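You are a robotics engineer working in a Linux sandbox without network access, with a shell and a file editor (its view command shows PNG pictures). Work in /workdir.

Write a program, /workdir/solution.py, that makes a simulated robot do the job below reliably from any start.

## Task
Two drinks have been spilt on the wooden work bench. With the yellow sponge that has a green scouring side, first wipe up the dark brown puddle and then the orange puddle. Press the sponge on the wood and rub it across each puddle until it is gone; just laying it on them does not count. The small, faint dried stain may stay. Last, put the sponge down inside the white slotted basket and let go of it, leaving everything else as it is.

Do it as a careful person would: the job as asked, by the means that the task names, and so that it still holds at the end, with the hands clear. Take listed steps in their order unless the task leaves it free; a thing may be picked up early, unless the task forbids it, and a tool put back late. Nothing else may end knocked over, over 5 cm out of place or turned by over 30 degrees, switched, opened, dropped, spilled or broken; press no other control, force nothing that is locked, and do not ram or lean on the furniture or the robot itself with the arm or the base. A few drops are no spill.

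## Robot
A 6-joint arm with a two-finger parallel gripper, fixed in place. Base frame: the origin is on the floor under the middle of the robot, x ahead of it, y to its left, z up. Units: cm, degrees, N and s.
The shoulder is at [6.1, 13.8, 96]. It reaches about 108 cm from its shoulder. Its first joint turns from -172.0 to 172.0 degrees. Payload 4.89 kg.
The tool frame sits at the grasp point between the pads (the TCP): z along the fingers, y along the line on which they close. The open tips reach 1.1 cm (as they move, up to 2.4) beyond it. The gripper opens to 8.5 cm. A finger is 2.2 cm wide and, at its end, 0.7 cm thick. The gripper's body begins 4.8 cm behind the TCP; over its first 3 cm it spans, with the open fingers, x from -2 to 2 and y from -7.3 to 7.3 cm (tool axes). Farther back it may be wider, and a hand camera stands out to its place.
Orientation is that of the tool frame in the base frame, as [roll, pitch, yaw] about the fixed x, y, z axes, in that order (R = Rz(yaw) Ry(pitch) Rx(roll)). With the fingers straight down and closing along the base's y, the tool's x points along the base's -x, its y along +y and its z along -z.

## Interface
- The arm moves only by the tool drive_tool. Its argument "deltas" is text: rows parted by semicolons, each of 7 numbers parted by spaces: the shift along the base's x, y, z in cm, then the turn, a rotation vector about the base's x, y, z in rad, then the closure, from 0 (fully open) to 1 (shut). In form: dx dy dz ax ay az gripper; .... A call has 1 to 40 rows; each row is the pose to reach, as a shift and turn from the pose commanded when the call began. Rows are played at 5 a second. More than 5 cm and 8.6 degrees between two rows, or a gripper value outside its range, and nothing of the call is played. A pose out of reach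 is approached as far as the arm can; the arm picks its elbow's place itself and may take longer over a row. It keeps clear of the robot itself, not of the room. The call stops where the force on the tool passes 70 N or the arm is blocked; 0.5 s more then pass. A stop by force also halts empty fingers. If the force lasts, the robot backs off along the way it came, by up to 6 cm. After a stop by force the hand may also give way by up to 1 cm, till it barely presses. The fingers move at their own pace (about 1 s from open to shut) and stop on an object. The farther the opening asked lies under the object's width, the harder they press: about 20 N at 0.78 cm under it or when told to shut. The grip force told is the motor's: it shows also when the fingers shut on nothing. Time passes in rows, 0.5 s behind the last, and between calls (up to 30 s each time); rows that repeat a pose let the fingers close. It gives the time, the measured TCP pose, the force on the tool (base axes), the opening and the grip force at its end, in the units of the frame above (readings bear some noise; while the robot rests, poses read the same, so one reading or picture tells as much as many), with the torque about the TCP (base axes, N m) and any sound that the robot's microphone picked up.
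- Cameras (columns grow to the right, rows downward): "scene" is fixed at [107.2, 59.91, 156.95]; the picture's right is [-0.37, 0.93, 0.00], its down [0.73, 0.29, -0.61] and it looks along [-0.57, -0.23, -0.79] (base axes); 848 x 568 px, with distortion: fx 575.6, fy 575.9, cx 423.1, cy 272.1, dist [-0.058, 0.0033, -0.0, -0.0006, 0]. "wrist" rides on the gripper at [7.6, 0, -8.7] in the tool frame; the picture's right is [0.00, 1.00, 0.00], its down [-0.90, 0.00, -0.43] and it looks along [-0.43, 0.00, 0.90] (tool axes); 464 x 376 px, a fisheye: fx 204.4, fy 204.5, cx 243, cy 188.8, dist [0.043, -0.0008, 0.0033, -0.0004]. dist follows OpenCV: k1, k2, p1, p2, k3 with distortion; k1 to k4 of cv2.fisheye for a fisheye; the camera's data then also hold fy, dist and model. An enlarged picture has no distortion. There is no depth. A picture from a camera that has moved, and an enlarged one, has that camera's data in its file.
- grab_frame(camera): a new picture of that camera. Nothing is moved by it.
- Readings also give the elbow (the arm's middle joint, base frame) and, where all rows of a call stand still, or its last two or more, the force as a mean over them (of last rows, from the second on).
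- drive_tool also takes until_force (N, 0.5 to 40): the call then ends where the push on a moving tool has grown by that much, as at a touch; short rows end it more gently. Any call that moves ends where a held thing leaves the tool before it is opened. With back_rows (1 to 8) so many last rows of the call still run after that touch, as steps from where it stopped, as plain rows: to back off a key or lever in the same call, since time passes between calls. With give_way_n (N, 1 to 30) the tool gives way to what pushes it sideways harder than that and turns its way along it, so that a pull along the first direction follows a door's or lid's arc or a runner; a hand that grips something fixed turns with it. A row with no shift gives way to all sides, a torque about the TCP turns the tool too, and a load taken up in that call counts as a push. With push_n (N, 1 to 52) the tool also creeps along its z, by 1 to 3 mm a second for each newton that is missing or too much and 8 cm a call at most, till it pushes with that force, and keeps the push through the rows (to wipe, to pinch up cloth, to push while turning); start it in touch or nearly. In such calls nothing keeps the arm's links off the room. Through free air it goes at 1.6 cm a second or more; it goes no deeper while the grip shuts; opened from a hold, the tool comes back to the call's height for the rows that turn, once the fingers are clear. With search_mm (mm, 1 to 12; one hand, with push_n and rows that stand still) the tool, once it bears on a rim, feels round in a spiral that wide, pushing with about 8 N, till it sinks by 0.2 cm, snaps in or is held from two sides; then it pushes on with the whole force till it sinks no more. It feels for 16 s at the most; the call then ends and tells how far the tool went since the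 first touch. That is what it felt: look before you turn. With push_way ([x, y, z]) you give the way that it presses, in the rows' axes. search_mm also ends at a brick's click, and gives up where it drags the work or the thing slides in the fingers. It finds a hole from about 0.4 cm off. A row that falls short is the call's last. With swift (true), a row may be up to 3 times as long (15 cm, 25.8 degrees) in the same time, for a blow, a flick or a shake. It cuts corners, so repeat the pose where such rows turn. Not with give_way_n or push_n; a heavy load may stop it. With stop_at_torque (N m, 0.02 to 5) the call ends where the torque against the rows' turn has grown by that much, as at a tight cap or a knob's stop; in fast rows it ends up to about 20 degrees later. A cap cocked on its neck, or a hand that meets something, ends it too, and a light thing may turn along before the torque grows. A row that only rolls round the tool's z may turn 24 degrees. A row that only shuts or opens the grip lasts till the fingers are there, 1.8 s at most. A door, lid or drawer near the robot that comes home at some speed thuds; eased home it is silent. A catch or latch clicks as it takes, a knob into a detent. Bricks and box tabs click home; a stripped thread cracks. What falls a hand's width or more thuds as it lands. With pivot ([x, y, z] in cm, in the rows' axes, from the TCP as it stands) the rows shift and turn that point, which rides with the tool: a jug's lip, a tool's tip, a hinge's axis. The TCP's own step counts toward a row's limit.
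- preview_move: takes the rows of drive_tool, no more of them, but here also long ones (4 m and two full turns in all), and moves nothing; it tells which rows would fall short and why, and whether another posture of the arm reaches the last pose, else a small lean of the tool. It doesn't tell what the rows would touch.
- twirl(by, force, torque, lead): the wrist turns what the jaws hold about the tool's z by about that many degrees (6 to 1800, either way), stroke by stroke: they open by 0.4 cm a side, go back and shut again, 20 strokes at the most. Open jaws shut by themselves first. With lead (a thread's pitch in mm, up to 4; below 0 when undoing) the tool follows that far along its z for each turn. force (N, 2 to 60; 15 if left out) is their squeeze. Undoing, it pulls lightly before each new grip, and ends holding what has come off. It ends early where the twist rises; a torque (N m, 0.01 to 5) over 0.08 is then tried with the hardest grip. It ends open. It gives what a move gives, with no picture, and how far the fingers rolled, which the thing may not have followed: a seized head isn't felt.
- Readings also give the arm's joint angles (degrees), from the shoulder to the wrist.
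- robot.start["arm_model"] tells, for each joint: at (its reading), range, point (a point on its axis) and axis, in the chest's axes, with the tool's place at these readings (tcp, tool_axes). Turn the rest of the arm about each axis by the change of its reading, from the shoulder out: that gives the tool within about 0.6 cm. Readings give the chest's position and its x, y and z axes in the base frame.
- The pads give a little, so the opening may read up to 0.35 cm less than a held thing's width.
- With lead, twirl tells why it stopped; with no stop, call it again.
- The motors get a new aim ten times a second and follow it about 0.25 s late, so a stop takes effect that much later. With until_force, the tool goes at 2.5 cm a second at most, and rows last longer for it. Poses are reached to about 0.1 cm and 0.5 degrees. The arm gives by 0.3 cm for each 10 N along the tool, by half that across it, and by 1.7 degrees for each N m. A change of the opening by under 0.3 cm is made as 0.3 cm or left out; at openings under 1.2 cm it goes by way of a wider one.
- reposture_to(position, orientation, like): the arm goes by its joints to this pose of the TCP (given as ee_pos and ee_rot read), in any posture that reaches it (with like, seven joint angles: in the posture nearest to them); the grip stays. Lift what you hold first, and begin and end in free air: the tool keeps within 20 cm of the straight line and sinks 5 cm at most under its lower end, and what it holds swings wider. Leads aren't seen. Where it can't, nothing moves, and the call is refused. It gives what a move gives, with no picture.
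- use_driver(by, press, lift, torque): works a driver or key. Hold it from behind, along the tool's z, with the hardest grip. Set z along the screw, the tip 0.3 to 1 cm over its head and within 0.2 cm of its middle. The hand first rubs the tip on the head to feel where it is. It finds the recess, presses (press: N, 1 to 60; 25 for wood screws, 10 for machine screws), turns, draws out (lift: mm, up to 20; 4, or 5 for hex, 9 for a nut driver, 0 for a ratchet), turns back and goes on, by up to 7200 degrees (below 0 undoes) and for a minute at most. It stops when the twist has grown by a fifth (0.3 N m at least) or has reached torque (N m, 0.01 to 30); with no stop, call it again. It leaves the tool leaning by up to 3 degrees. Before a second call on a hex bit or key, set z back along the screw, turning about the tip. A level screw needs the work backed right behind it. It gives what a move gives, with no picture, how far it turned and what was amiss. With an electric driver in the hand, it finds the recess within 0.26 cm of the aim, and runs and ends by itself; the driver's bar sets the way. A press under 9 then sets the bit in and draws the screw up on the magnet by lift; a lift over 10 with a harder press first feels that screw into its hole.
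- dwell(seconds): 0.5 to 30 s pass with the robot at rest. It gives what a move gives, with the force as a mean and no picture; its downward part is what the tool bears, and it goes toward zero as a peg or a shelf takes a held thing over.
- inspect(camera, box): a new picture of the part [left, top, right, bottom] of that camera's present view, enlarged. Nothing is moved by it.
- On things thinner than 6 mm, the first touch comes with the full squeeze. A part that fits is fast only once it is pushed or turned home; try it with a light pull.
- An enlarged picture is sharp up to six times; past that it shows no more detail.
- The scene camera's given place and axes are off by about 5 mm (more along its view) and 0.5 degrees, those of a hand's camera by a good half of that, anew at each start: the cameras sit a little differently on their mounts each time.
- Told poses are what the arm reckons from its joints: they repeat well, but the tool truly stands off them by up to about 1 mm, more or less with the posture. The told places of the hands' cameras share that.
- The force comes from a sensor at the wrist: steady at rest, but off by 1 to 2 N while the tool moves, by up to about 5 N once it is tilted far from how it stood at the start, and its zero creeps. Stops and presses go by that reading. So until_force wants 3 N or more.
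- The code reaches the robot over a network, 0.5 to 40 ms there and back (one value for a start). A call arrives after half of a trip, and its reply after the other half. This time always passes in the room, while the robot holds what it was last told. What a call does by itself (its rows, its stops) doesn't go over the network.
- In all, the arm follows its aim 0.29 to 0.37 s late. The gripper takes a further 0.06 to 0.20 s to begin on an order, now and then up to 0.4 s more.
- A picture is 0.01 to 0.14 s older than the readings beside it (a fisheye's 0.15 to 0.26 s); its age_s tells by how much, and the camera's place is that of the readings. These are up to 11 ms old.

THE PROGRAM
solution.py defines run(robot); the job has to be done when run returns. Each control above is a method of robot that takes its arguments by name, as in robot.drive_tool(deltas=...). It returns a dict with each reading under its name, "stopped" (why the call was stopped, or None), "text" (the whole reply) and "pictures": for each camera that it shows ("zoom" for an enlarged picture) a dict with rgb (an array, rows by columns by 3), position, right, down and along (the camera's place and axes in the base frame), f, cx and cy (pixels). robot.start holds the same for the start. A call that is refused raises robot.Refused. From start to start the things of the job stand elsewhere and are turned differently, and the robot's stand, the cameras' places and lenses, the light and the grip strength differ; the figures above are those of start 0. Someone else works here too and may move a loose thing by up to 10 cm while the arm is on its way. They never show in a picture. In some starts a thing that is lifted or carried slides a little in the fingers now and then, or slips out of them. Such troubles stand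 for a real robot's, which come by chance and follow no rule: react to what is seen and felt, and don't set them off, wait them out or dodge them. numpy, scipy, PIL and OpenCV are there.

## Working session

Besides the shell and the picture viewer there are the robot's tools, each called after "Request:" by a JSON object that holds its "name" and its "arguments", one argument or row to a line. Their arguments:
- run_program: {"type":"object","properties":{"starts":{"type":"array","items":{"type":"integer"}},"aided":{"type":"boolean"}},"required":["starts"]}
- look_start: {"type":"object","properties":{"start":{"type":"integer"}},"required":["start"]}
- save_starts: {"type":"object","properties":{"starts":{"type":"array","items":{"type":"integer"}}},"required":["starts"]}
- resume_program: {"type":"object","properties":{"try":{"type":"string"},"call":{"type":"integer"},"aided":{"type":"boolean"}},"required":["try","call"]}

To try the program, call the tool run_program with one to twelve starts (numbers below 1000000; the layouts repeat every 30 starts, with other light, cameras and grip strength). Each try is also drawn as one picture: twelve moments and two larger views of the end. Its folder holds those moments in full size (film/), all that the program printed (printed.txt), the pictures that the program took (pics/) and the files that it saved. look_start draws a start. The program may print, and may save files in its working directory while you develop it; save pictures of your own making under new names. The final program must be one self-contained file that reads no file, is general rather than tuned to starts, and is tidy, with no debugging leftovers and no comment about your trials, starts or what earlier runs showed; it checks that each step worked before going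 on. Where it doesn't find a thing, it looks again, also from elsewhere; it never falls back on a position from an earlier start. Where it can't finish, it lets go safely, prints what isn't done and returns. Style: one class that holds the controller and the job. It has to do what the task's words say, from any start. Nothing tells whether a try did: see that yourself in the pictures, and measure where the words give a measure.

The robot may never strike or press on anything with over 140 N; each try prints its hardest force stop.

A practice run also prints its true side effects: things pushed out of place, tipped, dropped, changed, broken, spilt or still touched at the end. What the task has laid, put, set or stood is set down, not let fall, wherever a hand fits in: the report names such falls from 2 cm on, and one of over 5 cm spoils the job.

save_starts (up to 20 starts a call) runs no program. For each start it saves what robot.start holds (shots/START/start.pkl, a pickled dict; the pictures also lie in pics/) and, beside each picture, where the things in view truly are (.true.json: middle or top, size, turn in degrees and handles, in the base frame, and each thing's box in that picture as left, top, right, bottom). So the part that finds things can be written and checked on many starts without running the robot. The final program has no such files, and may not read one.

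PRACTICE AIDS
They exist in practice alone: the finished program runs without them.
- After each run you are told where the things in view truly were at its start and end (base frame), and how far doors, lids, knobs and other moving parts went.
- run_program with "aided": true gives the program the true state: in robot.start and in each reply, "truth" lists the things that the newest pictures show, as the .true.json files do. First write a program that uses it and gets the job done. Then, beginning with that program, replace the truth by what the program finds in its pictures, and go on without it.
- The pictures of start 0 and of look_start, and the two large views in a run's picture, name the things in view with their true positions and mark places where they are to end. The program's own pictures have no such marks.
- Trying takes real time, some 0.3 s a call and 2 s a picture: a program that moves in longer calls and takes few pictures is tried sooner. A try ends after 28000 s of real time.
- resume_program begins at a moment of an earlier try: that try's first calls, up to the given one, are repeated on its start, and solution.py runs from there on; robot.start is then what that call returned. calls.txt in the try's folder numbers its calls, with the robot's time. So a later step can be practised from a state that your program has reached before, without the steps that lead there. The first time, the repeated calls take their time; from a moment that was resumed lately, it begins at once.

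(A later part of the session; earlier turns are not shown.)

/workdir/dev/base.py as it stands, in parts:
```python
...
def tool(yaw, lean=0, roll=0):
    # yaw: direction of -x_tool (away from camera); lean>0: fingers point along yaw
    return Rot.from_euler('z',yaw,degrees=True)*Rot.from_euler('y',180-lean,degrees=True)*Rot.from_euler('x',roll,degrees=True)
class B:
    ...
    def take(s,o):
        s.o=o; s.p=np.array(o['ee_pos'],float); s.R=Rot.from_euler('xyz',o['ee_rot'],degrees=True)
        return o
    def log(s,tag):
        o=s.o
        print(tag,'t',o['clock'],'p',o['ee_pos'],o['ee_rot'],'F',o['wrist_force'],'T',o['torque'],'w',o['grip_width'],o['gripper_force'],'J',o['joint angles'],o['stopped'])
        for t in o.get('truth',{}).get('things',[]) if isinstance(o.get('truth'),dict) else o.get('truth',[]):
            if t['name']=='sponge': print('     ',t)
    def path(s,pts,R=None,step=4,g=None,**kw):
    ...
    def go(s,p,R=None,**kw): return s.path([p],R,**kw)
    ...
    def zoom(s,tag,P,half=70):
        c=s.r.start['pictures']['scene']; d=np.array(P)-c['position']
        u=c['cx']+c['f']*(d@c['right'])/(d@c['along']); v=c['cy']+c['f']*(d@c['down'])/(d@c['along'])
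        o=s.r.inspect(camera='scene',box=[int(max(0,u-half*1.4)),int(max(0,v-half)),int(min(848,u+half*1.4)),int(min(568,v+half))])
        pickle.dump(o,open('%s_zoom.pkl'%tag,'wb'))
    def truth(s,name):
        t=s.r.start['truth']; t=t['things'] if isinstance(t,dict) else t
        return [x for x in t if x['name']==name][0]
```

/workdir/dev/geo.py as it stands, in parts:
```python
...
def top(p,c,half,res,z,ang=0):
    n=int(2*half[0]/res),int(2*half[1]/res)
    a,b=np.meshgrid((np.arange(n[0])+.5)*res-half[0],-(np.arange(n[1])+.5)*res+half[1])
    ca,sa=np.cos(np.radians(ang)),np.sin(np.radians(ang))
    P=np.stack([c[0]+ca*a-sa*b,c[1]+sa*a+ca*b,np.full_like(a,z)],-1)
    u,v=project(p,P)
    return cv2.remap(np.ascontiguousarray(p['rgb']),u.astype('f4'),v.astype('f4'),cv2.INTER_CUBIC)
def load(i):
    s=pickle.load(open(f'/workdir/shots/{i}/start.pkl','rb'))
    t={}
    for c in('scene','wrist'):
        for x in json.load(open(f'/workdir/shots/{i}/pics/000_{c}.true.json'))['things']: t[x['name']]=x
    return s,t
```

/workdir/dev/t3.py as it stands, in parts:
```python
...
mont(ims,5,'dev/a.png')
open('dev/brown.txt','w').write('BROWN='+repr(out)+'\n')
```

View /workdir/dev/a.png

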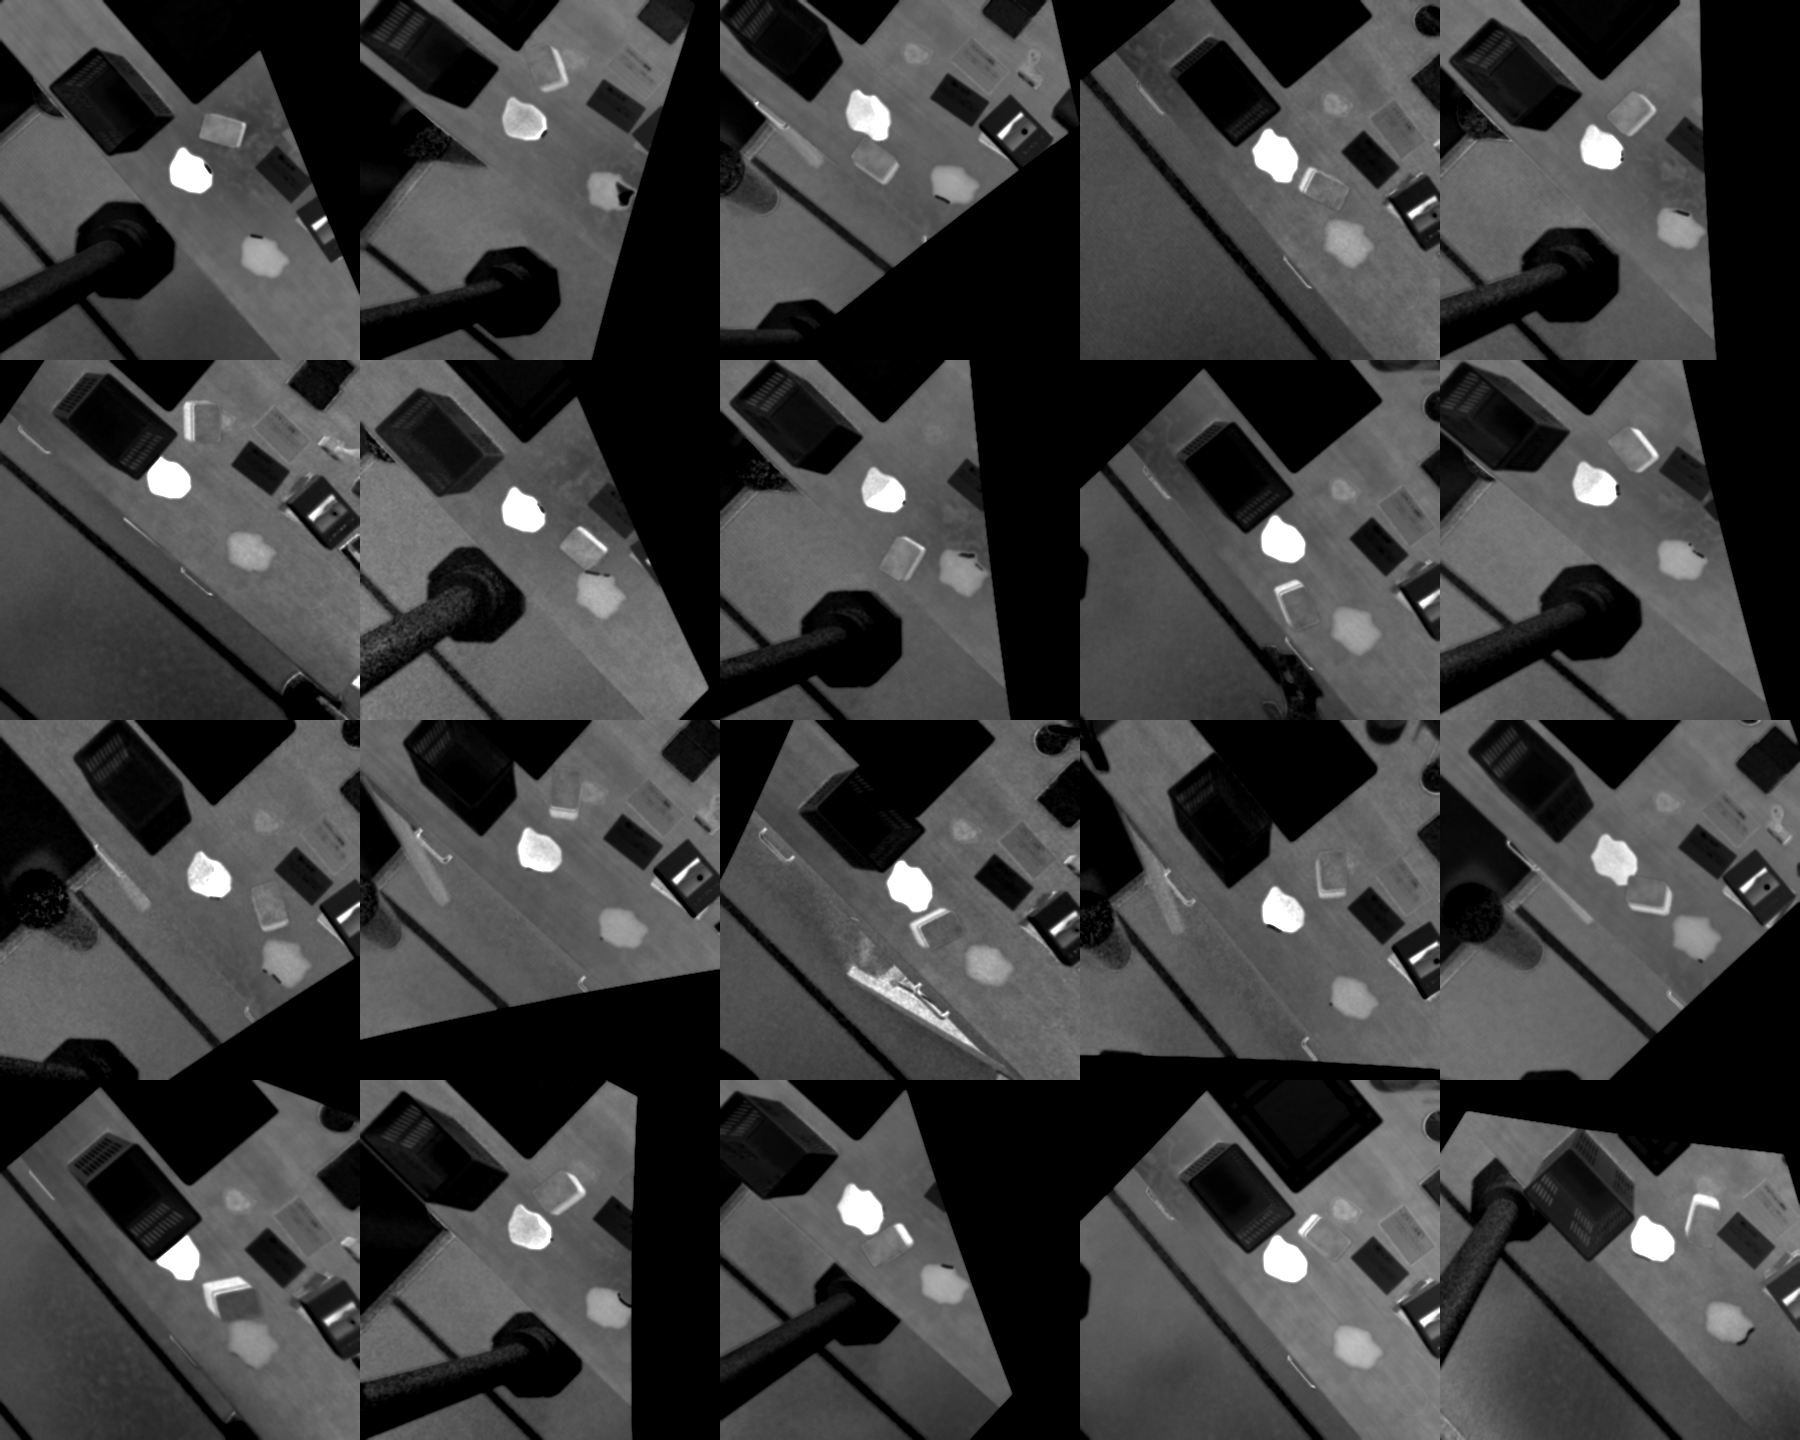

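```bash
cd /workdir; cat > dev/t4.py <<'E'
import sys; sys.path.insert(0,'dev')
from geo import *
exec(open('dev/brown.txt').read())
out={}
for i in range(20):
    s,t=load(i)
    im=top(s['pictures']['scene'],(65,45),(45,45),.25,76,0)
    f=np.log(cv2.GaussianBlur(im.astype('f4'),(0,0),1)+4)
    a=f[...,0]-f[...,1]; b=f[...,1]-f[...,2]
    wood=(a>.17)&(a<.6)&(b>.25)&(b<.8)&(im[...,0]>90)
    w=np.median(f[wood],0); da=a-w[0]+w[1]; db=b-w[1]+w[2]
    m=((db>.1)&(da>0)&(f[...,1]>w[1]-.4)).astype('u1')
    m=cv2.morphologyEx(m,cv2.MORPH_OPEN,np.ones((7,7)))
    n,lab,st,ce=cv2.connectedComponentsWithStats(m)
    k=1+np.argmax(st[1:,4]); c=np.array((20+ce[k][0]*.25,90-ce[k][1]*.25))
    key=round(s['ee_pos'][0],2); br=np.array(BROWN[key])
    print(i,c.round(1),np.linalg.norm(c-br).round(1),np.median(da[lab==k]).round(2),np.median(db[lab==k]).round(2),(np.median(f[lab==k],0)-w).round(2),np.sort(st[1:,4])[::-1][:3]/16)
    out[key]=[BROWN[key],c.round(1).tolist()]
open('dev/pud.txt','w').write('PUD='+repr(out)+'\n')
E
python3 dev/t4.py
cat dev/base.py dev/pud.txt > solution.py; cat >> solution.py <<'E'
def run(robot):
    b=B(robot)
    br,og=[np.array(x) for x in PUD[round(robot.start['ee_pos'][0],2)]]
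    u=(og-br)/np.linalg.norm(og-br); bk=br-23.7*u
    sp=np.array(b.truth('sponge')['centre'][:2])
    def over(c,z,lean,back=0):
        d=c-[6,0]; h=np.degrees(np.arctan2(d[1],d[0])); d/=np.linalg.norm(d)
        b.go([*(c+back*d),z],tool(h,lean),step=4.9); b.take(robot.dwell(seconds=.5)); robot.grab_frame(camera='wrist'); b.log('v')
    over(br,106,0,2)
    over(bk,100,15,3)
    over(sp,90,25,0)
    over(og,92,20,4)
E
```

```text
0 [85.7 25.7] 28.1 0.15 0.21 [-0.13 -0.28 -0.5 ] [81.1875]
1 [80.9 42.5] 26.6 0.12 0.16 [-0.08 -0.2  -0.36] [52.25]
2 [78.1 44. ] 27.2 0.17 0.18 [ 0.05 -0.12 -0.3 ] [72.625   3.0625]
3 [86.8 29.5] 27.9 0.13 0.19 [-0.05 -0.17 -0.36] [90.8125]
4 [79.5 32.6] 28.0 0.18 0.18 [ 0.   -0.18 -0.36] [74.5625]
5 [82.3 42.2] 27.1 0.13 0.19 [-0.02 -0.16 -0.34] [78.5625  3.5   ]
6 [79.7 31.3] 28.3 0.15 0.22 [-0.12 -0.27 -0.49] [92.375]
7 [80.  36.8] 28.1 0.12 0.15 [-0.06 -0.19 -0.33] [69.3125]
8 [88.6 22.6] 28.6 0.13 0.17 [-0.05 -0.19 -0.36] [89.25]
9 [79.8 40. ] 28.4 0.13 0.2 [-0.09 -0.22 -0.42] [79.9375]
10 [91.1 29.5] 28.5 0.13 0.16 [-0.09 -0.22 -0.39] [79.1875]
11 [85.3 38. ] 28.2 0.13 0.17 [-0.04 -0.17 -0.34] [80.3125]
12 [86.8 28.8] 27.5 0.14 0.19 [-0.04 -0.18 -0.37] [79.4375]
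13 [88.  20.6] 27.8 0.14 0.17 [-0.06 -0.19 -0.36] [76.25]
14 [83.6 36. ] 27.8 0.13 0.16 [-0.08 -0.21 -0.37] [79.]
15 [82.9 24.5] 27.2 0.12 0.14 [-0.05 -0.17 -0.31] [77.5   19.625  2.75 ]
16 [81.6 33. ] 27.6 0.12 0.19 [-0.07 -0.19 -0.38] [74.6875]
17 [75.6 38.9] 27.7 0.14 0.21 [-0.09 -0.23 -0.44] [80.0625]
18 [88.9 23.3] 28.0 0.21 0.26 [ 0.   -0.2  -0.46] [98.1875 45.625  40.9375]
19 [91.6 29.7] 27.5 0.14 0.18 [-0.07 -0.21 -0.4 ] [75.75    5.9375  5.3125]
```

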